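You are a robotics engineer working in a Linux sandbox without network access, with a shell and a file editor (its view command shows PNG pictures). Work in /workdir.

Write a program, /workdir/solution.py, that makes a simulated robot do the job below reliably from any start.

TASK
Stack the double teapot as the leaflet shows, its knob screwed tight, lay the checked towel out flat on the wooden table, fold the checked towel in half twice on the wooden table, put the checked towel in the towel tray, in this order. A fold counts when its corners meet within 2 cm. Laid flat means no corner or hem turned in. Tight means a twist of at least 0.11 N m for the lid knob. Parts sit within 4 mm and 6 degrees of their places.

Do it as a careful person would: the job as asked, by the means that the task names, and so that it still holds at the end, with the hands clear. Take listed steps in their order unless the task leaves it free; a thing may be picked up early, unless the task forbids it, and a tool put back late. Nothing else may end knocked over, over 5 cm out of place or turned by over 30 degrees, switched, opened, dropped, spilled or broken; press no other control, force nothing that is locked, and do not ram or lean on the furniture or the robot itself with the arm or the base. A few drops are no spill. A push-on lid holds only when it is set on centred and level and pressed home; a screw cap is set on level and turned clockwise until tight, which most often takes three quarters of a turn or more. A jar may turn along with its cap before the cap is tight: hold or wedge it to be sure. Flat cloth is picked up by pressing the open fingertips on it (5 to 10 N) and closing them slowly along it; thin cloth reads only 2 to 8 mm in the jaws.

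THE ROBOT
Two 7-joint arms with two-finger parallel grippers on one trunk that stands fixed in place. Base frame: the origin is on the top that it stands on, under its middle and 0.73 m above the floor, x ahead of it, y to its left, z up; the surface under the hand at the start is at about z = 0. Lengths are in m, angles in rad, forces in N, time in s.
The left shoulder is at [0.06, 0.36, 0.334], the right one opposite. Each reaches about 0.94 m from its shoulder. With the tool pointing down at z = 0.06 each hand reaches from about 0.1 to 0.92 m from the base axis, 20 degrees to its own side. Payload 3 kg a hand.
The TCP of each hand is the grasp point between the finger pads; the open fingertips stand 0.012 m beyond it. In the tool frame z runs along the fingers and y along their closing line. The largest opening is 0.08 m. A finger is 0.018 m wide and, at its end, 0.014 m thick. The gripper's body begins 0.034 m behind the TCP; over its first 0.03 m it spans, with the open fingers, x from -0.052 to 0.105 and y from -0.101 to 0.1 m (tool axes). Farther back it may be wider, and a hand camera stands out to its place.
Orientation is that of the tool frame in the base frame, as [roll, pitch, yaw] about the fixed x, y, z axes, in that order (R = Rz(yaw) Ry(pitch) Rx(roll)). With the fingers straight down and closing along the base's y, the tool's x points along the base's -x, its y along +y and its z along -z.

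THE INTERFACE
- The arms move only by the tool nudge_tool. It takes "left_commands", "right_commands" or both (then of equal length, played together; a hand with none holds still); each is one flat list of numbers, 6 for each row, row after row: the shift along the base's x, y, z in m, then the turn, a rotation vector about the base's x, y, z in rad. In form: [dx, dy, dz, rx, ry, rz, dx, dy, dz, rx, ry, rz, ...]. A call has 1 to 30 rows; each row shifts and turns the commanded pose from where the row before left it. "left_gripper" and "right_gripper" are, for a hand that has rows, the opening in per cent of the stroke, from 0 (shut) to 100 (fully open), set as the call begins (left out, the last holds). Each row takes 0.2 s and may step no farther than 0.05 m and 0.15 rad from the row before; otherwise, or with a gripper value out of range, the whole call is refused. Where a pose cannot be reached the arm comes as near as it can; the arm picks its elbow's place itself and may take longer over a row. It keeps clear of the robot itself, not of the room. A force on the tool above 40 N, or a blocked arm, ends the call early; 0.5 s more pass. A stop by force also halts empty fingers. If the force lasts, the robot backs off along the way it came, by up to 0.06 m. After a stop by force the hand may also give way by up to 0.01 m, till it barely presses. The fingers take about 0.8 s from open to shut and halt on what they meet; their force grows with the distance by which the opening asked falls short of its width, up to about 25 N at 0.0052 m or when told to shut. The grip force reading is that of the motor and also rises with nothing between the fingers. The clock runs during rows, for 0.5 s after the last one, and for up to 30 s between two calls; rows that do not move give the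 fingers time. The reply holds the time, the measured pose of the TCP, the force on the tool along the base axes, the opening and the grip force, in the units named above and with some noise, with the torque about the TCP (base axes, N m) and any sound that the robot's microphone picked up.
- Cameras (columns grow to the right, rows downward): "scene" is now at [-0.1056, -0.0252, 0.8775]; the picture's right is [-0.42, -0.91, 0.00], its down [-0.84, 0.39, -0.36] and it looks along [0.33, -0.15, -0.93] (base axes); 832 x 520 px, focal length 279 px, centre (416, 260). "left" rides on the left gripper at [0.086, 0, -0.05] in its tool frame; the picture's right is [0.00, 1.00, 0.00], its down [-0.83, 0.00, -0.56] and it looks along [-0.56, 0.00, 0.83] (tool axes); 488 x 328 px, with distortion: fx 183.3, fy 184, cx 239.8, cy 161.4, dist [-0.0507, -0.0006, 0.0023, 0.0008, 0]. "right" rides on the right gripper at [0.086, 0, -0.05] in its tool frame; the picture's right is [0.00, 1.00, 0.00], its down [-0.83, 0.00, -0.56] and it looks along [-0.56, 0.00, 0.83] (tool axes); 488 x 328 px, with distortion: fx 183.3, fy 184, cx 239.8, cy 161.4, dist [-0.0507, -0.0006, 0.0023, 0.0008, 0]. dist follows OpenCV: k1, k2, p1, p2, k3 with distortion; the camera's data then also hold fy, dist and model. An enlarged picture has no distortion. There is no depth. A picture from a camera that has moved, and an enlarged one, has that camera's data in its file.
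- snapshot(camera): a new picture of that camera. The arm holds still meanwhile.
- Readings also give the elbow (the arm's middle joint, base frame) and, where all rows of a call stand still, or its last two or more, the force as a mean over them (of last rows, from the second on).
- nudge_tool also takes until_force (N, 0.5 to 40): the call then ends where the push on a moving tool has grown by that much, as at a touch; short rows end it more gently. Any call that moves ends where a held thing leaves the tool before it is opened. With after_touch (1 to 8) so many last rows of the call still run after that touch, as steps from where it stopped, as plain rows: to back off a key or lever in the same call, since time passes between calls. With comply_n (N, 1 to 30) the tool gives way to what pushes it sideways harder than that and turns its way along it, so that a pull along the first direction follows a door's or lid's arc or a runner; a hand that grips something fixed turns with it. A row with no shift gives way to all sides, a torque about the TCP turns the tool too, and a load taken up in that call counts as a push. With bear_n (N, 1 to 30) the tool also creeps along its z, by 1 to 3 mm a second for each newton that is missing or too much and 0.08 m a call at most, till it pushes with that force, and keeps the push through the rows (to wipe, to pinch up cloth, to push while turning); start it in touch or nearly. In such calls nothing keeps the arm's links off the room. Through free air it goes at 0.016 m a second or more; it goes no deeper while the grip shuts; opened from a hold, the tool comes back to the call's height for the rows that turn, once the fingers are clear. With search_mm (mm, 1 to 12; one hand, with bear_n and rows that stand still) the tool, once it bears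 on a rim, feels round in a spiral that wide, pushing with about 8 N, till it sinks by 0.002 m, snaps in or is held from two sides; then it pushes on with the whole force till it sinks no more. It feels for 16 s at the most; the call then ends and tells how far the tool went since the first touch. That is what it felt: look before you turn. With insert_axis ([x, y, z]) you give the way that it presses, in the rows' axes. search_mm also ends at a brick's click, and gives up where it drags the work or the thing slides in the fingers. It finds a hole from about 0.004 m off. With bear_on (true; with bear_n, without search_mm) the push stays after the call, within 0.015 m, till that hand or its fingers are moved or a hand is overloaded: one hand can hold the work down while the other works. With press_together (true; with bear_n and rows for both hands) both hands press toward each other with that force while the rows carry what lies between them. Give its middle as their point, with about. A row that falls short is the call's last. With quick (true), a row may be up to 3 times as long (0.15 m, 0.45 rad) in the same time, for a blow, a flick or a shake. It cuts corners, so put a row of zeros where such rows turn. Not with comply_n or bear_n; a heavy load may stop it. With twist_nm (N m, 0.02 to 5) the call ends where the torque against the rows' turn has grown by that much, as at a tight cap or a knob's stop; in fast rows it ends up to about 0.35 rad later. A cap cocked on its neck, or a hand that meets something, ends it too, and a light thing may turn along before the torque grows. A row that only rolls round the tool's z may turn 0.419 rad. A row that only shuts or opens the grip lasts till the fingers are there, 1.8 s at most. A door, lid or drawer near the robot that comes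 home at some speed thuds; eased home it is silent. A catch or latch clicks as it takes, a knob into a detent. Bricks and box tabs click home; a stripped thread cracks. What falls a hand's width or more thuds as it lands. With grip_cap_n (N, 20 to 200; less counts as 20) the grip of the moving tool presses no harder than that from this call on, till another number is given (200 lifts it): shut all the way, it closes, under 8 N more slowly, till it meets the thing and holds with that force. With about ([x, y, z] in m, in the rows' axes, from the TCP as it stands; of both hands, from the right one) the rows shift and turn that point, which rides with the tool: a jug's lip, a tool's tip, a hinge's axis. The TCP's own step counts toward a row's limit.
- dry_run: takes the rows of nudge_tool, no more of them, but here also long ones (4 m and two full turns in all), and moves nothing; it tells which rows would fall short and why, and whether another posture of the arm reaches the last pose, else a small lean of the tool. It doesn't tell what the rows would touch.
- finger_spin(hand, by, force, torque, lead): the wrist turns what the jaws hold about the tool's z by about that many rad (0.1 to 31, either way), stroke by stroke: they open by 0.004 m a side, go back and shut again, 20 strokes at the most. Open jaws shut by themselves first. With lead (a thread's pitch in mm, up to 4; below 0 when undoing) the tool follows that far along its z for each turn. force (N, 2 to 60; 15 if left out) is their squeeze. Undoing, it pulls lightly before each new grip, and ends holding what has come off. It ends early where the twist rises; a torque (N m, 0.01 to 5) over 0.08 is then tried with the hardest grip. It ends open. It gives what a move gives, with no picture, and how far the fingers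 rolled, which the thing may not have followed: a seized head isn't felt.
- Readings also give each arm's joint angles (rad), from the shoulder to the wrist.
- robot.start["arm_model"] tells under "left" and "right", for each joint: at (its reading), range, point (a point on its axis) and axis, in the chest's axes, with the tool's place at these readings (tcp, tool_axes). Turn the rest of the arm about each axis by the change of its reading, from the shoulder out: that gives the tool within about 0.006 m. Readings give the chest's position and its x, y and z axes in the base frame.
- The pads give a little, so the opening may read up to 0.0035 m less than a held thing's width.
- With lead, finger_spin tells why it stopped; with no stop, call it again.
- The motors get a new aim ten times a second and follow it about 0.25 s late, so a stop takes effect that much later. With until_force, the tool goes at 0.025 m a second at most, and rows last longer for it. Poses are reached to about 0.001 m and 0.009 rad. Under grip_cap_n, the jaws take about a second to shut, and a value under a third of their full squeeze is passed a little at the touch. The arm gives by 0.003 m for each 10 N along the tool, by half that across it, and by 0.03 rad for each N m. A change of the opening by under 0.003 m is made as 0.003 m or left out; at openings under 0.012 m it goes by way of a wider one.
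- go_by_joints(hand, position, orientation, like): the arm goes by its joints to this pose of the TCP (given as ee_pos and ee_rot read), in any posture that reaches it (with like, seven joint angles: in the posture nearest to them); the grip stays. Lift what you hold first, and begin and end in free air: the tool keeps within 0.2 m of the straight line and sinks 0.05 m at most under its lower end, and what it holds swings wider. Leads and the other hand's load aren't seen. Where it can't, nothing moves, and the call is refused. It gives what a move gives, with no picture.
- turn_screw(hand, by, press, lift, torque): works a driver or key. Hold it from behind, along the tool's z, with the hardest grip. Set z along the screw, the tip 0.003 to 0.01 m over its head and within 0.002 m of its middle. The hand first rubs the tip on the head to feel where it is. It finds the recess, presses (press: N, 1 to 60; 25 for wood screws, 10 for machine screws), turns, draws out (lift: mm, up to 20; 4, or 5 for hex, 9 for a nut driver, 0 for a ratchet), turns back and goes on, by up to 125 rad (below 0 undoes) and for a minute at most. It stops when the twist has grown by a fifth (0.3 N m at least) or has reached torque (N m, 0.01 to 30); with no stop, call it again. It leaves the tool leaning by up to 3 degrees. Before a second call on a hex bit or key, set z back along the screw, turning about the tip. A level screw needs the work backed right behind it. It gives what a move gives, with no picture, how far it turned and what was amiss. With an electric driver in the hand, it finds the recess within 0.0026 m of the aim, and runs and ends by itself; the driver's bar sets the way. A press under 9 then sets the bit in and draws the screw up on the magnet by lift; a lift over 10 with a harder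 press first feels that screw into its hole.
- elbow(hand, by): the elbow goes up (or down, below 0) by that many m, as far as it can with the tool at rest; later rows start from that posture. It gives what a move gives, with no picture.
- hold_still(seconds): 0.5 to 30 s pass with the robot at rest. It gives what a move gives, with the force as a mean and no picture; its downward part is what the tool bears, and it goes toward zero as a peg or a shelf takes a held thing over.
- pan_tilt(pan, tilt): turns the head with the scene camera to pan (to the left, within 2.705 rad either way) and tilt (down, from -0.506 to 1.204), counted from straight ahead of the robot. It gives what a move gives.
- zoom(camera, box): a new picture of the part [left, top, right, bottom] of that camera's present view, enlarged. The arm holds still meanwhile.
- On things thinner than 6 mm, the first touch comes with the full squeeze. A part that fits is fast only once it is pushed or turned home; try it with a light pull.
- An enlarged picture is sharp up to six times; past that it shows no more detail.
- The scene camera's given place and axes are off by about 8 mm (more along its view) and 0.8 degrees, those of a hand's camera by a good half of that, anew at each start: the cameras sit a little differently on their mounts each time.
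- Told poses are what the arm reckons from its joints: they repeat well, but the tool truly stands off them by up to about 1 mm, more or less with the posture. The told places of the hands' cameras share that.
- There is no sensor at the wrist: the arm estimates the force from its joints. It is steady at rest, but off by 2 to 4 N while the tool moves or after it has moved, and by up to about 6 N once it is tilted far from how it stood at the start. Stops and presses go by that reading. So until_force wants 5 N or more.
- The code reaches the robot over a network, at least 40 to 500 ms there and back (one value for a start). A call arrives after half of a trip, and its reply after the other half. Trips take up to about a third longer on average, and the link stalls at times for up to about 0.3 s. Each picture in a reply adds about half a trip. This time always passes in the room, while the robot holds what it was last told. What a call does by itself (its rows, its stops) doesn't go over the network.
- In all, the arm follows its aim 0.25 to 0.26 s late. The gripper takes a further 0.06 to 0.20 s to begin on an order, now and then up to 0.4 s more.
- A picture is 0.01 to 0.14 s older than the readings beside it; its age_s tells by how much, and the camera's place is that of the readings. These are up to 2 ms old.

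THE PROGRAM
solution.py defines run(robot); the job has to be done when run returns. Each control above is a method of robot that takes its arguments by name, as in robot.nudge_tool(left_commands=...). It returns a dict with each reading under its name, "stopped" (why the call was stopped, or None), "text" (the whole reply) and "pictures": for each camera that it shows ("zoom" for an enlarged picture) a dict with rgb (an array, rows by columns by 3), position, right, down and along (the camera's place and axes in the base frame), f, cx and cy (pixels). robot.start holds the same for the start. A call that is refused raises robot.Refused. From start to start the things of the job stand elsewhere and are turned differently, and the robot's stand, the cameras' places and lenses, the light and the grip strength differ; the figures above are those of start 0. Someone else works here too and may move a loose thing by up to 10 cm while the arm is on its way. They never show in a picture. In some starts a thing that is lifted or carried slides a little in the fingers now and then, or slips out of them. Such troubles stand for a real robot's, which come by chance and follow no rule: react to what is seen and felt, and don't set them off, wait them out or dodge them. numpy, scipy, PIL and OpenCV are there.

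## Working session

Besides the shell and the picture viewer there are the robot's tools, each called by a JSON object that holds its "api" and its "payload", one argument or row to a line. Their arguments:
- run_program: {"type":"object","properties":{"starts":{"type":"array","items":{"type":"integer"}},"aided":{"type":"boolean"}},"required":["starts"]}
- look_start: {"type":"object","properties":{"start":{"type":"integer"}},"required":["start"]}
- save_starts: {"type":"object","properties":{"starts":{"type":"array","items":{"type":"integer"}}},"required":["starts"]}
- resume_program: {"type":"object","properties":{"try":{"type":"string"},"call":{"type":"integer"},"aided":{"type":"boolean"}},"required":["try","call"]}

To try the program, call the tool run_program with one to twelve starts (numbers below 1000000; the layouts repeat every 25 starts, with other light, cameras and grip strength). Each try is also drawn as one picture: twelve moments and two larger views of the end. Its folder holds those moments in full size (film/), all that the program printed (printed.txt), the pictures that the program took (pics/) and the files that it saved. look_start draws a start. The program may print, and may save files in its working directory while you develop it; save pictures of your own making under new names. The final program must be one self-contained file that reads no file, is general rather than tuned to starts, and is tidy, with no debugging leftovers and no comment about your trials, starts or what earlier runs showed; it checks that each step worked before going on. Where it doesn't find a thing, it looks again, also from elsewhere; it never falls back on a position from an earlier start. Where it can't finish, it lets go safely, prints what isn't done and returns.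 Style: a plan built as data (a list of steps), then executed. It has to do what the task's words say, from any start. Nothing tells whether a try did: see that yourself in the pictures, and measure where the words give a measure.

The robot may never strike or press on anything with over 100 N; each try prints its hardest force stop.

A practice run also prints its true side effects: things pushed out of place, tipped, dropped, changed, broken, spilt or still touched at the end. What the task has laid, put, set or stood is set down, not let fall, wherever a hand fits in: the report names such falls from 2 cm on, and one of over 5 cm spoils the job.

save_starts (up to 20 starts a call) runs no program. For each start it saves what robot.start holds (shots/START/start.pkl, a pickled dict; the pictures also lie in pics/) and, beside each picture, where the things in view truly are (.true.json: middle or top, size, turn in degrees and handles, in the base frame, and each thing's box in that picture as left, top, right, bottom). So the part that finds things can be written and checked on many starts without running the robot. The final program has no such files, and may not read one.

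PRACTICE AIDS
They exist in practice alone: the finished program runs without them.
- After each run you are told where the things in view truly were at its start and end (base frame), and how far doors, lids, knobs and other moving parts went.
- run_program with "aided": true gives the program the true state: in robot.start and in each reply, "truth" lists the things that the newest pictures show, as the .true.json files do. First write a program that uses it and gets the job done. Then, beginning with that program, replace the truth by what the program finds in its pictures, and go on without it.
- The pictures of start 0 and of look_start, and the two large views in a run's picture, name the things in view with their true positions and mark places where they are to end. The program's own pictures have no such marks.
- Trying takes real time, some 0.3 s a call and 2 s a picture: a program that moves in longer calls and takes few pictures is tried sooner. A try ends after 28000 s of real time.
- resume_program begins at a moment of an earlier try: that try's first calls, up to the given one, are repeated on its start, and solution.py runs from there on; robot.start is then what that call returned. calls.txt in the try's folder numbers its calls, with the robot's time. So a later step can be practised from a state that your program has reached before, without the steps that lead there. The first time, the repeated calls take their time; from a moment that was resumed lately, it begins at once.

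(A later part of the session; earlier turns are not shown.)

```bash
cd /workdir; cat src/m_towel.py src/l_cloth.py src/z_plan.py
```

```text
# ---------------------------------------------------------------- the towel

HEM_INSETS = 0.016, 0.024
WING = 0.071
Form = namedtuple("Form", "name width depth slack bluntness")
SPREAD = Form("lying flat", SHORT, LONG, 0.016, 0.012)
HALVED = Form("neatly folded once", SHORT / 2, LONG + 0.004, 0.032, 0.03)
QUARTERED = Form("neatly folded twice", 0.15, 0.2, 0.04, 0.03)


def lane_ends(scene):
    """How far along the table the free lane between the tray and the teapot begins and ends."""
    along = scene.table.along
    last = scene.things[KETTLE].p @ along - KETTLE.radius
    return last - 0.41 if scene.tray is None else (carry(scene.tray, TRAY_RIM) @ along).max(), last


def lane(scene):
    first, last = lane_ends(scene)
    return min((first + last - 0.011) / 2, last - 0.216)


def in_lane(scene, back, height):
    """The point of the lane that is so far back from the table's edge."""
    return lane(scene) * scene.table.along + (scene.table.edge - back) * scene.table.out + UP * height


def look_at_towel(scene, reach=0.25):
    scene.outline = see_towel(scene, reach)
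    return scene.outline.quadrangle(scene.table.along)


def lies(scene, form):
    """Whether the towel, as last seen, has this form."""
    corners = scene.outline.quadrangle(scene.table.along)
    sides, wanted = sides_of(corners), np.array([form.width, form.depth] * 2)
    errors = sides / np.clip(np.median(sides / wanted), 0.99, 1.03) - wanted
    return (-form.slack < errors.min() and errors.max() < 2 * form.slack
            and scene.outline.misfit(corners) < 0.03 and max(map(scene.outline.blunt, corners)) < form.bluntness)


def expect(scene, form):
    """The corners of the towel, which an earlier step should have given this form."""
    if scene.outline is None:
        look_at_towel(scene)
    if not lies(scene, form):
        raise Undone("the towel is not " + form.name)
    return scene.outline.quadrangle(scene.table.along)


def confirm(scene, form):
    corners = look_at_towel(scene, 0.07 + form.depth * 0.45)
    if not lies(scene, form):
        raise Trouble("the towel is not " + form.name)
    return corners


def hem_axes(ends, side):
    """At the hem's left (0) or right (1) corner: the direction out along the hem, and that into the towel."""
    return level(ends[side] - ends[1 - side]), np.cross(level(ends[1] - ends[0]), UP)


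def hem_grip(scene, side, ends, points, askew=(0, 15, -15, 30, 45)):
    """A grip across the hem near one of its corners, or None if that side's hand cannot work there."""
    outward, inward = hem_axes(ends, side)
    options = (grip_at(ends[side] + 0.015 * inward - HEM_INSETS[side] * outward, turned(rad(angle) * (1 - 2 * side)) @ outward, rad(lean))
               for angle in askew for lean in (0, 8)[:side + 1])
    return next((grip for grip in options if workable(scene, scene.arms[side], grip, points)), None)


def shift_hem(scene, ends, points):
    """Swings the hem by its left corner and draws it along, till both hands can take it; gives the corners' new places."""
    outward, inward = hem_axes(ends, 0)
    presses = [grip_at(ends[0] + 0.045 * inward - 0.03 * outward, camera) for camera in (outward, -outward)]
    for angle, pull in sorted(itertools.product(rad(np.arange(-20, 81, 5)), np.arange(0, 0.16, 0.02)), key=lambda move: 0.3 * abs(move[0]) + move[1]):
        def moved(pose, length):
            return Pose(ends[1] + (pose.p + length * outward - ends[1]) @ turned(angle).T, turned(angle) @ pose.R)

        places = [moved(Pose(ends, np.eye(3)), pull - spare).p for spare in (0, 0.02)]
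        if places[0][0] @ scene.table.out < scene.table.edge - 0.015 and all(
                hem_grip(scene, side, place, points, (0, 15)) for place in places for side in (0, 1)):
            for press in presses:
                path = [press, moved(press, 0), moved(press, pull)]
                if all(workable(scene, scene.right, pose, points) for pose in path):
                    slide(scene, path)
                    return places[0]
    raise Trouble("the towel's hem is out of reach")


def take_hem(scene):
    """Takes a short side of the towel by its corners."""
    table, outline, points = scene.table, scene.outline, scene.obstacles()
    hems = [outline.quadrangle(table.along)[[3, 2]]] if outline.area > 0.9 * LONG * SHORT else []
    hems += sorted(outline.hems(), key=lambda ends: (ends[1] - ends[0]) @ table.out)
    hems = [ends for ends in hems if level(ends[1] - ends[0]) @ (table.along - table.out) > 0.4]
    if not hems:
        raise Trouble("no short side of the towel lies open")
    ends = hems[0]
    for _ in range(4):
        grips = [hem_grip(scene, side, ends, points) for side in (0, 1)]
        if None not in grips:
            approach(scene, dict(zip(scene.arms, grips)))
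            return pinch(scene, dict(zip(scene.arms, grips)))
        ends = shift_hem(scene, ends, points)
        look_at_towel(scene)
        ends = np.array([scene.outline.corner_near(end) for end in ends])
    raise Trouble("the towel's hem is out of reach")


def lay_flat(scene):
    """Hangs the towel from a short side, lays it out toward the table's edge and pats down what the fingers have creased."""
    table, arms = scene.table, scene.arms
    if scene.towel is None:
        scene.towel = in_lane(scene, 0.2, 0)
    look_at_towel(scene)
    if lies(scene, SPREAD):
        return
    take_hem(scene)
    hold = Hold(scene, arms, slack=0.002)
    halfway = unit(hold.way + table.out)
    aside = (HEM_INSETS[0] - HEM_INSETS[1]) / 2 * table.along
    hold.move((in_lane(scene, 0.13, 0.2) + aside, halfway), (in_lane(scene, 0.06, 0.41) + aside, table.out, 10), speed=0.15)
    end = in_lane(scene, 0.063, 0.019) + aside
    last = [(at_height(end - 0.005 * table.out, 0.05), table.out, -15), (end, table.out, -15)]
    hold.drape(*(touch_down(end, table.out, LONG - 0.015, drag, lean) + last for drag in (0.015, 0, -0.015) for lean in (35, 45, 55, 65)), speed=0.12)
    stage(scene, "laid")
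    let_lie(scene, arms, PINCH, table.out)
    stage(scene, "let")
    smooth(scene, hold, [(at_height(end + ahead * table.out, TIPS + height), table.out) for ahead, height in ((0, 0.035), (0.005, 0.003), (0.025, 0.003))], 0)
    scene.towel = in_lane(scene, 0.22, 0)
    confirm(scene, SPREAD)


def square_up(scene):
    """Stretches the flat towel along the diagonal that hanging shortens, so that its corners will meet in the fold."""
    corners = expect(scene, SPREAD)
    way = level(corners[2] - corners[0])
    stretch = np.clip(0.02 + (norm(corners[3] - corners[1]) - norm(corners[2] - corners[0])) / 2, 0, 0.03)
    grips = {scene.left: grip_at(corners[0] + 0.075 * way, way), scene.right: grip_at(corners[2] - 0.075 * way, -way)}
    approach(scene, grips, 0)
    for arm, grip in grips.items():
        press_on(arm, grip)
    with contextlib.suppress(Trouble):
        scene.rig.play({arm: [np.r_[side * way * stretch / 12 - UP * 0.0001, 0, 0, 0]] * 6 for arm, side in zip(scene.arms, (-1, 1))})
    lift(scene, scene.arms)
    confirm(scene, SPREAD)


def crease_end(scene, first, second):
    """Where to pinch the towel's long middle line, just inside the hem that runs anticlockwise between two corners."""
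    across = level(second - first)
    inward = np.cross(UP, across)
    middle = (first + second) / 2 + 0.0025 * across - 0.001 * scene.table.along
    return scene.outline.flanks(middle + 0.05 * inward, across)[0] + 0.017 * inward


def fold_once(scene):
    """Lifts the flat towel at two points of its long middle line and lays it down doubled, its crease toward the tray."""
    table, arms, corners = scene.table, scene.arms, expect(scene, SPREAD)
    near, far = crease_end(scene, *corners[:2]), crease_end(scene, *corners[2:])
    axis = level(far - near)
    grips = {scene.right: grip_at(far, -axis), scene.left: grip_at(near, axis)}
    approach(scene, grips)
    pinch(scene, grips)
    hold = Hold(scene, arms, np.cross(UP, axis))
    hold.move((at_height(hold.middle + 0.03 * table.out, 0.17), hold.way), speed=0.1)
    stage(scene, "doubled")

    def stops(angle, back, lean):
        way = turned(rad(angle)) @ -table.along
        end = in_lane(scene, back + norm(far - near) / 2, 0.018) + (0.05 + 0.001 * abs(angle)) * way
        return touch_down(end, way, SHORT / 2, 0.04, lean) + [(end - back * way + up * UP, way, 20) for back, up in ((0.03, 0.027), (0.02, 0), (0, 0))]

    end, way, lean = hold.drape(*(stops(*choice) for choice in itertools.product((0, 10, -10, 20), (0.04, 0.015), (20, 30, 40))))[-1]
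    persist(scene.rig.play, {arm: [np.r_[UP * 0.002, 0, 0, 0]] * 4 for arm in arms}, gap=0.04)
    scene.rig.follow(hold.paths([(end + 0.05 * UP, way, lean), (end + 0.1 * UP, way, lean)]), speed=0.12)
    scene.towel = in_lane(scene, 0.21, 0)
    confirm(scene, HALVED)


def jut_out(scene, form, layers):
    """Slides the folded towel till its far side is just over the table's edge; gives that side's right and left end."""
    table, out, corners = scene.table, scene.table.out, expect(scene, form)
    for _ in range(5):
        middle, outward = corners.mean(0), level(corners[2] + corners[3] - corners[0] - corners[1])
        far = scene.outline.flanks(middle, np.cross(UP, outward))[0]
        ready = far @ out < table.edge and angle_between(outward, out) < rad(5)
        aside = np.clip(far @ table.along - lane(scene), -0.02, 0.02) * table.along
        goal = Pose(in_lane(scene, -OVERHANG if ready else 0.03, 0) + aside, swing(outward, out))
        lead = 0.11 if ready or far @ out < goal.p @ out else form.depth - 0.09
        press = grip_at(far - lead * outward, np.cross(outward, UP))
        slide(scene, [press, compose(goal, shifted(press, -far))], STROKE, layers)
        scene.towel = expected = carry(goal, middle - far)
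        corners = look_at_towel(scene, 0.07 + form.depth * 0.45)
        if ready and norm(corners.mean(0) - expected) < 0.02:
            return scene.outline.flanks(goal.p - 0.04 * out, out) + 0.04 * out
    raise Trouble("the towel does not lie at the table's edge")


def fold_twice(scene):
    """Takes the doubled towel's far end at the table's edge and lays it over on the near end."""
    arm, out, along = scene.right, scene.table.out, scene.table.along
    ends = jut_out(scene, HALVED, 2)
    tips = take_overhang(scene, ends[0] - WING * along, 2)
    tow(arm, *((at_height(tips - back * out, height), out, lean)
               for back, height, lean in ((-0.005, 0.08, 30), (-0.005, 0.2, 10), (0.06, 0.165, 0), (0.12, 0.125, -4))))
    stage(scene, "half")
    corner = corner_in_view(scene, tips + WING * along - 0.24 * out, along - out)
    seen(scene, corner, WING * along)
    end = at_height(corner + 0.042 * out - (WING - 0.006) * along, 0.014)
    tow(arm, (end + 0.042 * out + 0.046 * UP, out, -8))
    tow(arm, (end + 0.012 * out + 0.016 * UP, out, -8), (end, out, -8), speed=0.04)
    stage(scene, "end")
    let_fall_forward(scene, -out)
    scene.towel = at_height(end + 0.08 * out, 0)
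    confirm(scene, QUARTERED)


def look_at_tray(scene, along=0.12, out=0.03):
    table = scene.table
    expected = in_lane(scene, 0.2, 0) - 0.31 * table.along if scene.tray is None else scene.tray.p
    park_left(scene)
    scene.travel(scene.right, overhead(scene, expected + along * table.along + out * table.out, 0.42), gap=STROKE)
    return look_at_patch(scene, expected, 0.26, 0.26)


def find_the_tray(scene):
    """Measures the tray's place from above."""
    for along, out in ((0.12, 0.03), (0.2, 0.06), (0.2, -0.08)):
        tray = find_tray([look_at_tray(scene, along, out)])
        if tray is not None:
            scene.tray = tray
            return
    raise Trouble("the tray is not in view")


def way_into_tray(scene):
    """The stops by which the right hand can lay the hanging packet lengthwise in the tray."""
    axis = scene.tray.R[:, 1] * np.sign(scene.tray.R[:, 1] @ scene.table.out)
    for aside, ahead in itertools.product((-0.005, 0.008, 0.02), (0, -0.015, 0.015)):
        end = at_height(scene.tray.p + (0.07 + ahead) * axis + aside * np.cross(axis, UP), 0)
        stops = [(end - back * axis + height * UP, axis, lean)
                 for back, height, lean in ((0.175, 0.235, 10), (0.175, 0.195, 15), (0.14, 0.145, 20), (0.03, 0.05, 25), (0, 0.02, 25))]
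        if scene.rig.allows({scene.right: [towing(*stop) for stop in stops]}):
            return stops
    raise Trouble("the arm has no room over the tray")


def turn_about(scene):
    """Turns the folded towel's hems to the table's edge, with one fingertip pinning its corners together."""
    arm, corners = scene.right, expect(scene, QUARTERED)
    middle, outward = corners.mean(0), level(corners[2] + corners[3] - corners[0] - corners[1])
    pin = corners[1] + 0.02 * (outward + np.cross(UP, outward))
    toward, goal, paths = level(middle - pin), in_lane(scene, 0.15, 0), []
    for side in (1, -1):
        press = grip_at(pin + STROKE / 2 * toward, side * np.cross(toward, UP))
        angle = rad(187) + wrap(scene.table.facing - bearing(outward))
        paths.append([compose(Pose(middle + u * (goal - middle), turned(u * angle)), shifted(press, -middle)) for u in np.linspace(0, 1, 7)])
    slide(scene, min(paths, key=lambda path: max(abs(arm.roll(pose)) for pose in path)), STROKE, 4)
    scene.towel = goal
    confirm(scene, QUARTERED)


def beyond_tray(scene, points):
    """How far the farthest of the points is outside the tray's rim."""
    return (np.abs(carry(inverse(scene.tray), points)[..., :2]) - TRAY_HALF).max()


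def check_in_tray(scene):
    if beyond_tray(scene, scene.outline.points) > 0.025:
        raise Trouble("the towel is not wholly in the tray")


def put_in_tray(scene):
    """Takes the folded towel by all its hems, close to the corners, and lays it in the tray."""
    arm, out = scene.right, scene.table.out
    find_the_tray(scene)
    look_at_towel(scene, 0.16)
    if beyond_tray(scene, scene.outline.middle) < 0.02:
        return check_in_tray(scene)
    ends = jut_out(scene, QUARTERED, 4)
    tips = take_overhang(scene, ends[1] + 0.06 * unit(ends[0] - ends[1]), 4)
    tow(arm, (at_height(tips - 0.02 * out, 0.1), out, 25), (at_height(tips - 0.08 * out, 0.235), out, 10))
    stage(scene, "hung")
    stops = way_into_tray(scene)
    tow(arm, stops[0])
    tow(arm, *stops[1:], speed=0.05)
    stage(scene, "in")
    let_fall_forward(scene, stops[-1][1])
    stage(scene, "put")
    scene.towel = scene.tray.p
    scene.outline = Outline(scene.table, look_at_tray(scene), scene.tray.p, 0.2)
    stage(scene, "free")
    check_in_tray(scene)


def chosen(*a):
    pass


def seen(scene, corner, beyond):
    pass


def stage(scene, label):
    pass


def peek(arm):
    pass


def note(grips):
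    pass


# ---------------------------------------------------------------- handling cloth

TIPS, PINCH = 0.012, 0.05
CLOTH_GAP = 0.0012
OVERHANG, EDGE_LEAN = 0.025, 34


def grip_at(point, camera, lean=0.0):
    """The hand with its fingertips on a point of the table, its camera on the given side and its fingers leaning that way."""
    pointing = leaning(camera, lean)
    return Pose(at_height(point, 0.002 + 0.008 * np.sin(lean)) - TIPS * pointing, tool_rot(bearing(camera), pointing))


def workable(scene, arm, grip, points):
    poses = [grip, within_reach(arm, shifted(grip, UP * 0.05))]
    return arm.reaches(grip) and all(scene.room(arm, pose, PINCH, points) > 0.008 for pose in poses)


def persist(action, *arguments, **options):
    """Repeats a move that a jolt of force on the cloth has cut short."""
    for _ in range(2):
        try:
            return action(*arguments, **options)
        except Trouble:
            continue
    return action(*arguments, **options)


def approach(scene, grips, gap=PINCH):
    """Brings the hands over their grips, and checks that the towel still lies there as it was seen."""
    left, right = scene.arms
    above = {arm: within_reach(arm, shifted(grip, UP * 0.05)) for arm, grip in grips.items()}
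    moves = [(right, above[right])]
    if left in grips:
        moves = [(right, giving_way(scene)), (left, drawn_in(left, above[left]))] + moves + [(left, above[left])]
    for arm, goal in moves:
        scene.travel(arm, goal, gap=gap)
    if not scene.outline.still_lies(scene.right, grips[scene.right].p):
        raise Trouble("the towel is no longer where it was")
    scene.rig.follow({arm: [shifted(grip, UP * 0.025)] for arm, grip in grips.items()})


def press_on(arm, grip, layers=1):
    """Lowers the fingertips till they bear on the cloth."""
    def lower(force):
        drop = arm.pose.p[2] - grip.p[2] + 0.007
        arm.nudge(-UP * drop, int(drop / 0.003) + 1, until_force=force)

    for force in (5, 6, 7, 8, 10):
        persist(lower, force)
        if arm.pose.p[2] < grip.p[2] + 0.002 + 0.002 * layers:
            return
    raise Trouble("the fingers met something above the towel")


def pinch(scene, grips, depth=0.001):
    """Presses the open fingertips on the cloth, closes them all at once and checks that each hand has some; a hand that missed presses harder."""
    for arm in sorted(grips, key=lambda arm: arm is scene.left):
        press_on(arm, grips[arm])
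        for share in (1, 1, 0.7, 0.4):
            with contextlib.suppress(Trouble):
                arm.nudge(-UP * (depth * share + 0.0005 * min(arm.misses, 3)))
                break
    note(grips)
    persist(scene.rig.play, {arm: [np.r_[-UP * 0.0004, 0, 0, 0]] + [np.zeros(6)] * 4 for arm in grips}, gap=0)
    scene.rig.play({arm: [np.r_[UP * 0.006, 0, 0, 0]] * 2 for arm in grips})
    for arm in grips:
        arm.misses = arm.misses + 1 if arm.gap < CLOTH_GAP else 0
    check_held(grips)


def towing(tips, way, lean):
    """The hand with its fingertips at a point, its camera to the right of the way and its fingers trailing by some degrees."""
    pointing = leaning(-way, rad(lean))
    return Pose(tips - TIPS * pointing, tool_rot(bearing(way) - np.pi / 2, pointing))


def tow(arm, *stops, speed=0.08):
    arm.go(*(towing(*stop) for stop in stops), speed=speed)
    check_held([arm])


def take_overhang(scene, point, layers):
    """Takes a side that juts out over the table's edge by its faces: one finger goes under it and tips it up against the other."""
    table, arm, top = scene.table, scene.right, 0.003 + 0.0015 * layers

    def hand(beyond, height, gap):
        shut = towing(at_height(table.at_edge(point, beyond), height), table.out, EDGE_LEAN)
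        return shifted(shut, -shut.R[:, 1] * np.sign(shut.R[:, 1] @ table.out) * gap / 2)

    approach(scene, {arm: hand(0.048, top - 0.03, STROKE)}, STROKE)
    arm.go(hand(0.048, top - 0.04, STROKE), hand(0.012, top - 0.04, STROKE), speed=0.06)
    stage(scene, "at edge %d" % layers)
    for beyond, height, gap in ((0.012, top - 0.024, 0.062), (0.008, top - 0.01, 0.044), (0, top, 0.028), (-0.002, top, 0.014), (-0.002, top, 0)):
        persist(arm.go, hand(beyond, height, gap), speed=0.06, gap=gap)
        stage(scene, "closing")
    arm.nudge(UP * 0.004, 1, rest=2)
    check_held([arm])
    stage(scene, "held %d" % layers)
    return at_height(table.at_edge(point, -0.002), 0)


def let_fall_forward(scene, way):
    """Opens the right hand's front finger, so that the held end lies down, and lifts the hand."""
    persist(scene.right.nudge, 0.024 * way + 0.004 * UP, 3, rest=1, gap=PINCH)
    lift(scene, [scene.right])


def check_held(arms):
    if not all(CLOTH_GAP <= arm.gap < 0.02 for arm in arms):
        raise Trouble("the towel is not between the fingers")


def lift(scene, arms, **options):
    scene.rig.follow({arm: [within_reach(arm, shifted(arm.pose, UP * 0.05))] for arm in arms}, speed=0.1, **options)


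def let_lie(scene, arms, gap, way=0 * UP):
    """Opens the fingers and lifts them off the cloth; with a way, only the finger on that side moves."""
    shifts = {arm: arm.pose.R[:, 1] * np.sign(arm.pose.R[:, 1] @ way) * gap / 2 for arm in arms}
    persist(scene.rig.play, {arm: [np.r_[shift / 3, 0, 0, 0]] * 3 + [np.zeros(6)] for arm, shift in shifts.items()}, gap=gap)
    lift(scene, arms)


def put_down(scene):
    """Lays down whatever the fingers still have of the towel, so that it trails behind them."""
    table, arms = scene.table, [arm for arm in scene.arms if arm.load is None and CLOTH_GAP <= arm.gap < 0.014]
    if arms:
        run = max(min(min(table.edge - 0.05 - arm.pose.p @ table.out, arm.pose.p[2] - 0.04) for arm in arms), 0)
        goals = {arm: Pose(at_height(arm.pose.p + run * table.out, min(arm.pose.p[2], 0.04)), swing(arm.pose.R[:, 1], level(arm.pose.R[:, 1])) @ arm.pose.R)
                 for arm in arms}
        scene.rig.follow({arm: [within_reach(arm, goal)] for arm, goal in goals.items()}, speed=0.1)
        let_lie(scene, arms, PINCH)


def slide(scene, path, gap=PINCH, layers=2):
    """Slides the cloth along a path under the right hand's fingertips."""
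    arm = scene.right
    approach(scene, {arm: path[0]}, gap)
    press_on(arm, path[0], layers)
    height = arm.pose.p[2] - 0.0005
    for goal in path[1:]:
        persist(arm.go, Pose(at_height(goal.p, height), goal.R), speed=0.05)
    lift(scene, [arm])


def smooth(scene, hold, stops, gap):
    """Strokes over the cloth with shut fingers, from the first stop on; at the last one they spread to the gap."""
    scene.rig.follow(hold.paths(stops[:1]), gap=0)
    persist(scene.rig.follow, hold.paths(stops[1:]), speed=0.05)
    if gap:
        persist(scene.rig.play, {arm: [np.zeros(6)] for arm in hold.hands}, gap=gap)
    lift(scene, hold.hands, gap=max(gap, PINCH))


class Hold:
    """The hands that hold the towel, moved as one; way is the level direction in which they will lay it down."""

    def __init__(self, scene, arms, way=None, slack=0.0):
        self.rig, self.middle = scene.rig, np.mean([arm.pose.p for arm in arms], axis=0)
        self.way = np.cross(UP, level(arms[1].pose.p - arms[0].pose.p)) if way is None else way
        frame = inverse(self.frame(self.middle, self.way, 0))
        self.hands = {arm: compose(frame, shifted(arm.pose, slack / 2 * unit(self.middle - arm.pose.p))) for arm in arms}

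    @staticmethod
    def frame(middle, way, lean):
        return Pose(middle, turned(bearing(way)) @ turn([0, rad(lean), 0]))

    def poses(self, middle, way, lean=0):
        """The hands' poses; with a lean, in degrees, their fingers trail behind."""
        return {arm: compose(self.frame(middle, way, lean), own) for arm, own in self.hands.items()}

    def reaches(self, *stop):
        return all(arm.reaches(pose) for arm, pose in self.poses(*stop).items())

    def paths(self, stops):
        return {arm: [self.poses(*stop)[arm] for stop in stops] for arm in self.hands}

    def move(self, *stops, speed=0.12):
        self.rig.follow(self.paths(stops), speed=speed)
        check_held(self.hands)

    def drape(self, *choices, speed=0.08):
        """Lays the hanging cloth out along the first list of stops that the arms can follow, and gives that list."""
        for stops in choices:
            if self.reaches(*stops[0]) and self.rig.allows(self.paths(stops)):
                self.move(stops[0])
                self.move(*stops[1:3], speed=speed)
                self.move(*stops[3:], speed=0.04)
                return stops
        raise Trouble("the arms have no room to lay the towel out")


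def touch_down(end, way, length, drag, lean):
    """Two stops from which hanging cloth touches down and is dragged so that its lower end trails."""
    top = at_height(end - (length + drag) * way, length + 0.02)
    return [(top, way, lean), (top + (drag + 0.03) * way - 0.05 * UP, way, lean)]
# ---------------------------------------------------------------- the plan

Step = namedtuple("Step", "name action arguments tries")
PLAN = [
    Step("find the things", survey, (), 3),
    Step("move parts that would be hard to reach", clear_the_way, (), 4),
    Step("set the teapot on the kettle", stack, (TEAPOT,), 5),
    Step("put the strainer in the teapot", stack, (STRAINER,), 5),
    Step("put the lid on the strainer", stack, (LID,), 5),
    Step("put the collar on the stud", stack, (COLLAR,), 5),
    Step("put the knob on the stud", stack, (KNOB,), 5),
    Step("screw the knob tight", screw_knob, (), 2),
    Step("find the tray", find_the_tray, (), 2),
    Step("lay the towel out flat", lay_flat, (), 6),
    Step("pull the towel square", square_up, (), 3),
    Step("fold the towel once", fold_once, (), 6),
    Step("fold the towel again", fold_twice, (), 6),
    Step("turn the folded towel about", turn_about, (), 3),
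    Step("put the towel in the tray", put_in_tray, (), 4),
]


def back_off(scene):
    """Draws the hands up from whatever went wrong; empty fingers open first."""
    for arm in (scene.right, scene.left):
        if arm.pose.p[2] < 0.3:
            if not holds(arm):
                arm.set_gap(min(arm.gap + 0.015, STROKE))
            arm.go(within_reach(arm, shifted(arm.pose, -0.04 * arm.pose.R[:, 2])), speed=0.1)


def trouble_with(scene, name, action, *arguments):
    """Runs an action; gives what went wrong, or None."""
    try:
        action(scene, *arguments)
    except (Trouble, scene.rig.robot.Refused) as trouble:
        print("%s: %s" % (name, trouble))
        return trouble
    return None


def carry_out(scene, plan):
    """Works through the steps, repeating those that fail or come undone; gives the steps that are left."""
    index, failures = 0, [0] * len(plan)
    while index < len(plan) and failures[index] < plan[index].tries:
        step = plan[index]
        trouble = trouble_with(scene, step.name, step.action, *step.arguments)
        if trouble is None:
            index += 1
        elif isinstance(trouble, Undone):
            index -= 1
        else:
            failures[index] += 1
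            scene.outline = None
            for remedy in (put_down, back_off):
                trouble_with(scene, "backing off", remedy)
    return plan[index:]


def run(robot):
    scene = Scene(robot)
    left = carry_out(scene, PLAN)
    trouble_with(scene, "letting go", let_go)
    print("Not done: " + "; ".join(step.name for step in left) if left else "The job is done.")
```

```bash
cd /workdir; cat src/a_geom.py src/b_arm.py src/g_scene.py src/k_outline.py; wc -l src/*.py; cat mx mk s2
```

```text
import contextlib
import itertools
from collections import namedtuple

import cv2
import numpy as np
from scipy.ndimage import gaussian_filter1d, minimum_filter1d
from scipy.optimize import least_squares
from scipy.spatial import cKDTree
from scipy.spatial.transform import Rotation

# ---------------------------------------------------------------- geometry

UP = np.array([0.0, 0.0, 1.0])
Pose = namedtuple("Pose", "p R")
rad = np.radians


class Trouble(Exception):
    """A step did not work out and may be tried again."""


class Undone(Trouble):
    """What an earlier step achieved no longer holds."""


def norm(v):
    return np.linalg.norm(v, axis=-1)


def unit(v):
    v = np.asarray(v, float)
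    return v / np.maximum(norm(v), 1e-12)[..., None]


def wrap(angle):
    return (angle + np.pi) % (2 * np.pi) - np.pi


def heading(angle):
    angle = np.asarray(angle, float)
    return np.stack([np.cos(angle), np.sin(angle), 0 * angle], -1)


def bearing(v):
    return np.arctan2(v[..., 1], v[..., 0])


def at_height(p, z):
    return np.array([p[0], p[1], z])


def level(v):
    return unit(at_height(v, 0))


def leaning(direction, angle):
    return np.sin(angle) * direction - np.cos(angle) * UP


def turn(rotvec):
    return Rotation.from_rotvec(rotvec).as_matrix()


def turned(angle):
    return turn(UP * angle)


def rotvec(R):
    return Rotation.from_matrix(R).as_rotvec()


def angle_between(a, b):
    return np.arctan2(norm(np.cross(a, b)), np.dot(a, b))


def swing(a, b):
    """The least rotation that takes direction a to direction b."""
    return turn(unit(np.cross(a, b)) * angle_between(a, b))


def tool_rot(yaw, pointing=-UP):
    """Tool axes with the camera side toward yaw, leaned so that the fingers point as given."""
    c, s = np.cos(yaw), np.sin(yaw)
    return swing(-UP, pointing) @ np.array([[c, s, 0], [s, -c, 0], [0, 0, -1.0]])


def tool_yaw(R):
    return bearing(swing(R[:, 2], -UP) @ R[:, 0])


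def compose(a, b):
    return Pose(a.p + a.R @ b.p, a.R @ b.R)


def inverse(a):
    return Pose(-a.R.T @ a.p, a.R.T)


def shifted(pose, by):
    return Pose(pose.p + by, pose.R)


def about(pose, pivot, R):
    """The pose turned about a point, with both the point and the turn given in its own frame."""
    return compose(pose, Pose(pivot - R @ pivot, R))


def carry(pose, points):
    return pose.p + np.asarray(points) @ pose.R.T


# ---------------------------------------------------------------- arms

UPPER_ARM, FOREARM, WRIST_BACK, WRIST_SIDE = 0.3266, 0.3928, 0.207, 0.088
STROKE = 0.08


class Rig:
    """The robot with its latest readings."""

    def __init__(self, robot):
        self.robot = robot
        self.state = dict(robot.start)
        self.left, self.right = Arm(self, "left", rad(135)), Arm(self, "right", rad(225))

    def call(self, control, **arguments):
        reply = getattr(self.robot, control)(**arguments)
        self.state.update(reply)
        return reply

    def play(self, rows, gap=None, **options):
        """Plays rows, given by arm. Tells whether a stop that was asked for ended them."""
        count = len(next(iter(rows.values())))
        for part in np.array_split(np.arange(count), (count + 29) // 30):
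            arguments = dict(options)
            for arm, own in rows.items():
                arguments[arm.name + "_commands"] = np.asarray(own, float)[part].ravel().tolist()
                if gap is not None:
                    arguments[arm.name + "_gripper"] = float(np.clip(100 * gap / STROKE, 0, 100))
            stopped = self.call("nudge_tool", **arguments)["stopped"]
            if stopped and ("as was asked" in stopped or "by the amount" in stopped):
                return True
            if stopped:
                raise Trouble(stopped)
        return False

    def follow(self, paths, speed=0.22, **options):
        """Moves arms together through their poses, easing in and out at each."""
        rows = {arm: [] for arm in paths}
        last = {arm: arm.pose for arm in paths}
        for goals in zip(*paths.values()):
            legs = {arm: arm.leg(last[arm], goal) for arm, goal in zip(paths, goals)}
            for arm, own in paced(legs, speed).items():
                rows[arm] += own
            last = dict(zip(paths, goals))
        self.play(rows, **options)
        for arm, goal in last.items():
            if norm(arm.pose.p - goal.p) > 0.015:
                raise Trouble("the %s arm falls short" % arm.name)

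    def allows(self, paths):
        """Asks the robot whether its arms could go through these poses."""
        rows = {arm.name + "_commands": np.ravel([row_between(a, b) for a, b in zip([arm.pose] + poses, poses)]).tolist()
                for arm, poses in paths.items()}
        return not any("fall short" in key for key in self.robot.dry_run(**rows))


def row_between(a, b):
    return np.r_[b.p - a.p, rotvec(b.R @ a.R.T)]


def paced(legs, speed):
    """Rows for legs (functions from 0..1 to poses) that start and end slowly."""
    effort = 0.0
    for leg in legs.values():
        poses = [leg(u) for u in np.linspace(0, 1, 9)]
        steps = np.array([row_between(a, b) for a, b in zip(poses, poses[1:])])
        effort = max(effort, 8 * norm(steps[:, :3]).max() / (0.2 * speed), 8 * norm(steps[:, 3:]).max() / 0.14)
    for count in itertools.count(1):
        shares = np.minimum(0.5 * np.minimum(np.arange(1, count + 1), np.arange(count, 0, -1)), 1.0)
        if shares.sum() >= effort:
            break
    marks = np.r_[0, np.cumsum(shares) / shares.sum()]
    poses = {arm: [leg(u) for u in marks] for arm, leg in legs.items()}
    return {arm: [row_between(a, b) for a, b in zip(own, own[1:])] for arm, own in poses.items()}


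class Arm:
    def __init__(self, rig, name, middle_yaw):
        self.rig, self.name, self.middle_yaw = rig, name, middle_yaw
        self.shoulder = np.array(rig.state["chest position"]) + rig.state["arm_model"][name]["point"][0]
        self.mount, self.wood, self.load, self.misses = np.zeros(6), None, None, 0

    def reading(self, key):
        return np.array(self.rig.state[self.name + "_" + key], float)

    @property
    def pose(self):
        return Pose(self.reading("ee_pos"), Rotation.from_euler("xyz", self.reading("ee_rot")).as_matrix())

    @property
    def gap(self):
        return float(self.reading("finger_gap"))

    def azimuth(self, p):
        return bearing(p - self.shoulder)

    def radius(self, p):
        return norm((p - self.shoulder)[:2])

    def roll(self, pose):
        """How far the last joint stands from the middle of its range."""
        return wrap(tool_yaw(pose.R) - self.azimuth(pose.p) - self.middle_yaw)

    def joints(self, pose):
        """Elbow and wrist for a pose, and how far the wrist is from the shoulder."""
        outward = unit(np.cross(pose.R[:, 2], heading(self.azimuth(pose.p) - np.pi / 2))) * -1
        wrist = pose.p - WRIST_BACK * pose.R[:, 2] - WRIST_SIDE * outward
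        span, along = norm(wrist - self.shoulder), unit(wrist - self.shoulder)
        run = min((UPPER_ARM ** 2 - FOREARM ** 2 + span ** 2) / (2 * span), UPPER_ARM)
        rise = np.sqrt(max(UPPER_ARM ** 2 - run ** 2, 0))
        return self.shoulder + run * along + rise * unit(UP - along[2] * along), wrist, span

    def strain(self, pose):
        """1 where the arm would be stretched too far, -1 where it would be cramped or its elbow swing far back, else 0."""
        elbow, _, span = self.joints(pose)
        return int(span > 0.712) - int(span < 0.215 or (elbow - self.shoulder) @ heading(self.azimuth(pose.p)) < -0.165)

    def reaches(self, pose):
        return not self.strain(pose) and abs(self.roll(pose)) < rad(152)

    def leg(self, a, b):
        """The way between two poses: straight if short, else round the shoulder."""
        start, sweep = self.azimuth(a.p), wrap(self.azimuth(b.p) - self.azimuth(a.p))
        yaw, spin = tool_yaw(a.R), sweep + self.roll(b) - self.roll(a)
        near = min(self.radius(a.p), self.radius(b.p))
        curved = self.radius((a.p + b.p) / 2) < min(near, 0.36) - 0.01

        def pose_at(u):
            p = a.p + u * (b.p - a.p)
            if curved:
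                reach = self.radius(a.p) + u * (self.radius(b.p) - self.radius(a.p))
                p = at_height(self.shoulder + reach * heading(start + u * sweep), p[2])
            return Pose(p, tool_rot(yaw + u * spin, unit((1 - u) * a.R[:, 2] + u * b.R[:, 2])))

        return pose_at

    def go(self, *poses, **options):
        return self.rig.follow({self: poses}, **options)

    def nudge(self, by, count=1, spin=0.0, rest=0, **options):
        rows = [np.r_[np.asarray(by) / count, UP * spin / count]] * count + [np.zeros(6)] * rest
        return self.rig.play({self: rows}, **options)

    def set_gap(self, gap):
        self.nudge(0 * UP, gap=gap)
        return self.gap


# ---------------------------------------------------------------- what stands where, and ways round it

def box_distance(points, low, high):
    beyond = np.maximum(low - points, points - high)
    return norm(np.maximum(beyond, 0)) + np.minimum(beyond.max(-1), 0)


def segment_distance(points, a, b):
    share = np.clip((points - a) @ (b - a) / ((b - a) @ (b - a) + 1e-12), 0, 1)
    return norm(points - a - share[:, None] * (b - a))


def within_reach(arm, pose):
    """The pose, drawn toward the shoulder or pushed from it till the arm reaches it."""
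    step = -0.008 * arm.strain(pose) * heading(arm.azimuth(pose.p))
    for _ in range(40):
        if not arm.strain(pose):
            break
        pose = shifted(pose, step)
    return pose


class Scene:
    """The robot and all that it knows of the table."""

    def __init__(self, robot):
        self.rig = Rig(robot)
        self.left, self.right = self.arms = self.rig.left, self.rig.right
        self.table = self.board = self.leaflet = self.tray = self.towel = self.outline = None
        self.things, self.stacked = {}, [KETTLE]

    def obstacles(self, things=None, without=()):
        """Points on all that stands on the table."""
        things = self.things if things is None else things
        solids = [(pose, kind.solid) for kind, pose in things.items() if kind not in without]
        solids += [(self.leaflet, LEAFLET_SOLID), (self.tray, TRAY_RIM)]
        return np.vstack([-UP] + [carry(pose, points) for pose, points in solids if pose is not None])

    def off_board(self, points):
        """How far points are outside the board's outline."""
        if self.board is None:
            return np.ones(points.shape[:-1])
        return box_distance(carry(inverse(self.board), points)[..., :2], -BOARD_HALF, BOARD_HALF)

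    def headroom(self, tool, gap):
        """How far the fingers, and the rest of the hand, are above table and board."""
        corners = carry(tool, np.array([box(*corner) for corner in hand_boxes(gap)]))
        heights = (corners[..., 2] - BOARD_TOP * (self.off_board(corners) < 0.003)).min(1)
        return heights[:4].min(), heights[4:].min()

    def room(self, arm, tool, gap, points):
        """The least distance from the hand and the arm to the points."""
        elbow, wrist, _ = arm.joints(tool)
        knuckle = tool.p - WRIST_BACK * tool.R[:, 2]
        links = min(segment_distance(points, a, b).min() - radius
                    for a, b, radius in ((knuckle, wrist, 0.065), (wrist, elbow, 0.07), (elbow, arm.shoulder, 0.08)))
        local = carry(inverse(tool), points[norm(points - tool.p) < 0.25])
        hand = box_distance(local[:, None], *hand_boxes(gap).transpose(1, 0, 2)).min(initial=0.1)
        return min(links, hand, wrist[2] - 0.08, self.headroom(tool, gap)[1])

    def travel(self, arm, goal, **options):
        """Moves the arm to the goal by the lowest way that is clear, also for what it holds."""
        points, gap = self.obstacles(), max(arm.gap, options.get("gap", 0))
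        tree, ways = cKDTree(points), []

        def room(tool):
            held = 1.0 if arm.load is None else tree.query(carry(compose(tool, arm.load.pose), arm.load.kind.solid))[0].min()
            return min(held, self.room(arm, tool, gap, points))

        start = arm.pose
        ends = [(end.p, 0.7 * room(end) - 0.001) for end in (start, goal)]
        for height in (0, 0.12, 0.17, 0.22, 0.27, 0.32, 0.38):
            stops = [within_reach(arm, Pose(at_height(end.p, height), end.R)) for end in (start, goal) if height > end.p[2] + 0.01] + [goal]
            poses = [arm.leg(a, b)(u) for a, b in zip([start] + stops, stops)
                     for u in np.linspace(0, 1, 3 + int(norm(b.p - a.p) / 0.02 + abs(arm.roll(b) - arm.roll(a)) / 0.2))]
            slack = min(room(pose) - min([0.02] + [least + 0.15 * norm(pose.p - p) for p, least in ends]) for pose in poses)
            ways.append((slack, stops))
            if slack >= 0:
                break
        slack, stops = best(ways)[0]
        if slack < -0.012:
            raise Trouble("no clear way for the %s arm" % arm.name)
        arm.go(*stops, **options)


# ---------------------------------------------------------------- seeing the towel

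LONG, SHORT = 0.392, 0.292
STEP = 0.002


class Outline:
    """The towel's border, anticlockwise in even steps, as far as a view shows it."""

    def __init__(self, table, view, middle, reach, cell=0.0015):
        axis = np.arange(-reach, reach, cell)
        points = at_height(middle, 0.003) + np.stack(np.meshgrid(axis, axis, [0.0]), -1)[:, :, 0]
        checks = grown(view.paint("check", points), -0.002 / cell)
        near, on_table = grown(checks, 0.03 / cell), points @ table.out < table.edge - 0.008
        whiteness = sample(view.colours["whiteness"], view.project(points))
        wood = (on_table & ~near & view.sees(points) & (whiteness < 0.85)).astype(np.float32)
        glare, weight = (cv2.GaussianBlur(values, (0, 0), 0.015 / cell) for values in (wood * whiteness, wood))
        mask = near & (view.paint("lit", points) | (view.paint("cloth", points) | view.paint("pale", points)) & on_table) & (2 * whiteness > 1 + glare / (weight + 1e-4))
        for cells in (-1, 3, -5, 3):
            mask = grown(mask, cells)
        mask = largest(mask)
        if mask.sum() * cell ** 2 < 0.001:
            raise Trouble("the towel is not in view")
        border = max(cv2.findContours(mask.astype(np.uint8), cv2.RETR_EXTERNAL, cv2.CHAIN_APPROX_NONE)[0], key=len)[::-1, 0]
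        line = gaussian_filter1d(points[border[:, 1], border[:, 0]] * [1, 1, 0], 0.002 / cell, axis=0, mode="wrap")
        run = np.r_[0, np.cumsum(norm(np.diff(line, axis=0)))]
        picks = np.searchsorted(run, np.arange(0, run[-1], STEP))
        clear = grown(np.pad(view.sees(points)[1:-1, 1:-1], 1), -0.005 / cell)
        self.points, self.seen = line[picks], clear[border[picks, 1], border[picks, 0]]
        self.area, self.middle = cv2.contourArea(border) * cell ** 2, points[mask].mean(0) * [1, 1, 0]

    def between(self, first, last):
        return np.roll(self.points, -first, 0)[:(last - first) % len(self.points)]

    def tip(self, index, near=4, far=20):
        """The corner near a point of the border: where the lines of its two legs, from near to far steps off, cross."""
        legs = [np.array_split(self.points[(index + side * np.arange(near, far)) % len(self.points)], 2) for side in (1, -1)]
        (a, u), (b, v) = [(np.vstack(leg).mean(0), unit(leg[1].mean(0) - leg[0].mean(0))) for leg in legs]
        crossing = np.cross(u, v)[2]
        return a + u * np.cross(b - a, v)[2] / crossing if crossing > 0.5 else self.points[index]

    def blunt(self, corner):
        """How much of a corner is missing."""
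        return norm(self.points - self.tip(norm(self.points - corner).argmin(), 14, 40)).min()

    def farthest(self, direction):
        return int(np.where(self.seen, self.points @ direction, -np.inf).argmax())

    def corners(self):
        """Where the border turns sharply outward."""
        ahead, behind = (unit(np.roll(self.points, -side * 18, 0) - self.points) for side in (1, -1))
        angles = np.arctan2(np.cross(ahead, behind)[:, 2], (ahead * behind).sum(1)) % (2 * np.pi)
        return np.flatnonzero((angles == minimum_filter1d(angles, 36, mode="wrap")) & (angles < rad(118)) & self.seen)

    def corner_near(self, point):
        tips = [self.tip(index) for index in self.corners()]
        if not tips or norm(tips - point).min() > 0.04:
            raise Trouble("a corner of the towel is not where it should be")
        return tips[norm(tips - point).argmin()]

    def hems(self):
        """The short sides that lie stretched out, each as its two corners in clockwise order."""
        for first, last in itertools.permutations(self.corners(), 2):
            ends, points = np.array([self.tip(last), self.tip(first)]), self.between(first, last)
            roughness = np.median(np.abs(np.cross(unit(ends[1] - ends[0]), points - ends[0])[:, 2]))
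            if abs(norm(ends[1] - ends[0]) - SHORT) < 0.025 and roughness < 0.006:
                yield ends

    def quadrangle(self, along):
        """The four corners, anticlockwise from the one that lies back along the direction and to its right."""
        angle = rad(cv2.minAreaRect(self.points[:, :2].astype(np.float32))[2])
        angle = bearing(along) + wrap(4 * (angle - bearing(along))) / 4
        return np.array([self.tip(self.farthest(heading(angle + rad(45 + 90 * i)))) for i in (2, 3, 0, 1)])

    def flanks(self, point, axis):
        """The border to the right and to the left of a point on the axis."""
        across = np.cross(axis, UP)
        offsets = (self.points[np.abs((self.points - point) @ axis) < 0.012] - point) @ across
        if not (offsets.size and offsets.min() < 0 < offsets.max()):
            raise Trouble("the towel is no longer where it was")
        return point + np.outer([np.median(offsets[offsets > 0]), np.median(offsets[offsets < 0])], across)

    def misfit(self, corners):
        """How far the border is from the figure with these corners, and the corners from the border."""
        sides = np.min([segment_distance(self.points, a, b) for a, b in zip(corners, np.roll(corners, 1, 0))], axis=0)
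        return max(sides.max(), cKDTree(self.points).query(corners)[0].max())

    def still_lies(self, arm, point):
        """Whether the arm's camera shows cloth and bare table round the point where the outline has them."""
        spots = at_height(point, 0.003) + sheet([-0.07, -0.07, 0], [0.14, 0, 0], [0, 0.14, 0], 0.005)
        view, border = look(arm, spots), self.points[:, :2].astype(np.float32)
        spots = spots[view.sees(spots)]
        depths = np.array([cv2.pointPolygonTest(border, spot[:2].tolist(), True) for spot in spots])
        bare = view.paint("wood", spots)
        return (bare & (depths > 0.008)).sum() + (view.paint("check", spots) & (depths < -0.022)).sum() < 28


def sides_of(corners):
    """The lengths of a quadrangle's sides, from its first corner on."""
    return norm(np.roll(corners, -1, 0) - corners)


def corner_in_view(scene, near, direction):
    """The corner of the towel that lies on the table toward the direction, as the right hand's camera sees it from where it is."""
    outline = Outline(scene.table, look(scene.right, at_height(near, 0.003) + box([-0.08, -0.08, 0], [0.08, 0.08, 0])), near, 0.09)
    return outline.corner_near(outline.points[outline.farthest(direction)])


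def drawn_in(arm, pose):
    """The pose upright and drawn well toward the arm's shoulder, clear of the other hand."""
    return Pose(at_height(arm.shoulder + 0.41 * heading(arm.azimuth(pose.p) + rad(5)), 0.16), tool_rot(tool_yaw(pose.R)))


def giving_way(scene):
    """A pose of the right hand that lets the left one swing past."""
    return overhead(scene, in_lane(scene, 0.15, 0) + 0.15 * scene.table.along, 0.42)


def park_left(scene):
    left, right = scene.arms
    if norm(left.pose.p - PARKED.p) > 0.01:
        scene.travel(left, drawn_in(left, left.pose), gap=STROKE)
        scene.travel(right, giving_way(scene), gap=STROKE)
        scene.travel(left, PARKED, gap=STROKE)


def see_towel(scene, reach=0.25):
    """The towel's whole outline from above; also looks for it where it is not expected."""
    table = scene.table
    park_left(scene)
    places = [scene.towel + a * table.along + b * table.out for a, b in ((0, 0), (-0.2, 0), (0.1, -0.15))]
    for height in (0.24 + reach / 2, 0.46, 0.46, 0.46):
        scene.travel(scene.right, overhead(scene, scene.towel, height), gap=STROKE)
        view = look_at_patch(scene, scene.towel, reach, reach)
        try:
            outline = Outline(table, view, scene.towel, 1.4 * reach)
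        except Trouble:
            places.append(places.pop(0))
            scene.towel, reach = places[0], 0.35
            continue
        scene.towel, reach = outline.middle, max(reach, 0.3)
        if outline.seen.all():
            table.measure_edge(view, outline.middle)
            return outline
    raise Trouble("the towel is not wholly in view")


  112 src/a_geom.py
  148 src/b_arm.py
  159 src/c_view.py
   90 src/d_shapes.py
  177 src/e_fit.py
   70 src/f_table.py
   85 src/g_scene.py
  162 src/h_survey.py
  186 src/i_grasp.py
  155 src/j_teapot.py
  147 src/k_outline.py
  197 src/l_cloth.py
  316 src/m_towel.py
   64 src/z_plan.py
 2068 total
#!/bin/bash
cd /workdir; python dev/gen.py; ./mk dev/x_dbg.py dev/x_state.py dev/x_t.py "$@" dev/x_e.py
#!/bin/bash
# mk [extras...]: build solution.py from src (plus development files)
cd /workdir; cat src/[a-z]_*.py "$@" > solution.py; python -m py_compile solution.py
#!/bin/bash
for r in "$@"; do /workdir/sm $r 175 | sed 's/see \.03[0-9]* \[[ 0-9]*\] mis [0-9]* //g; s/ z \[[ 0-9]*\]//g; s/ e[0-9][0-9][0-9]//g' | grep .; done
```

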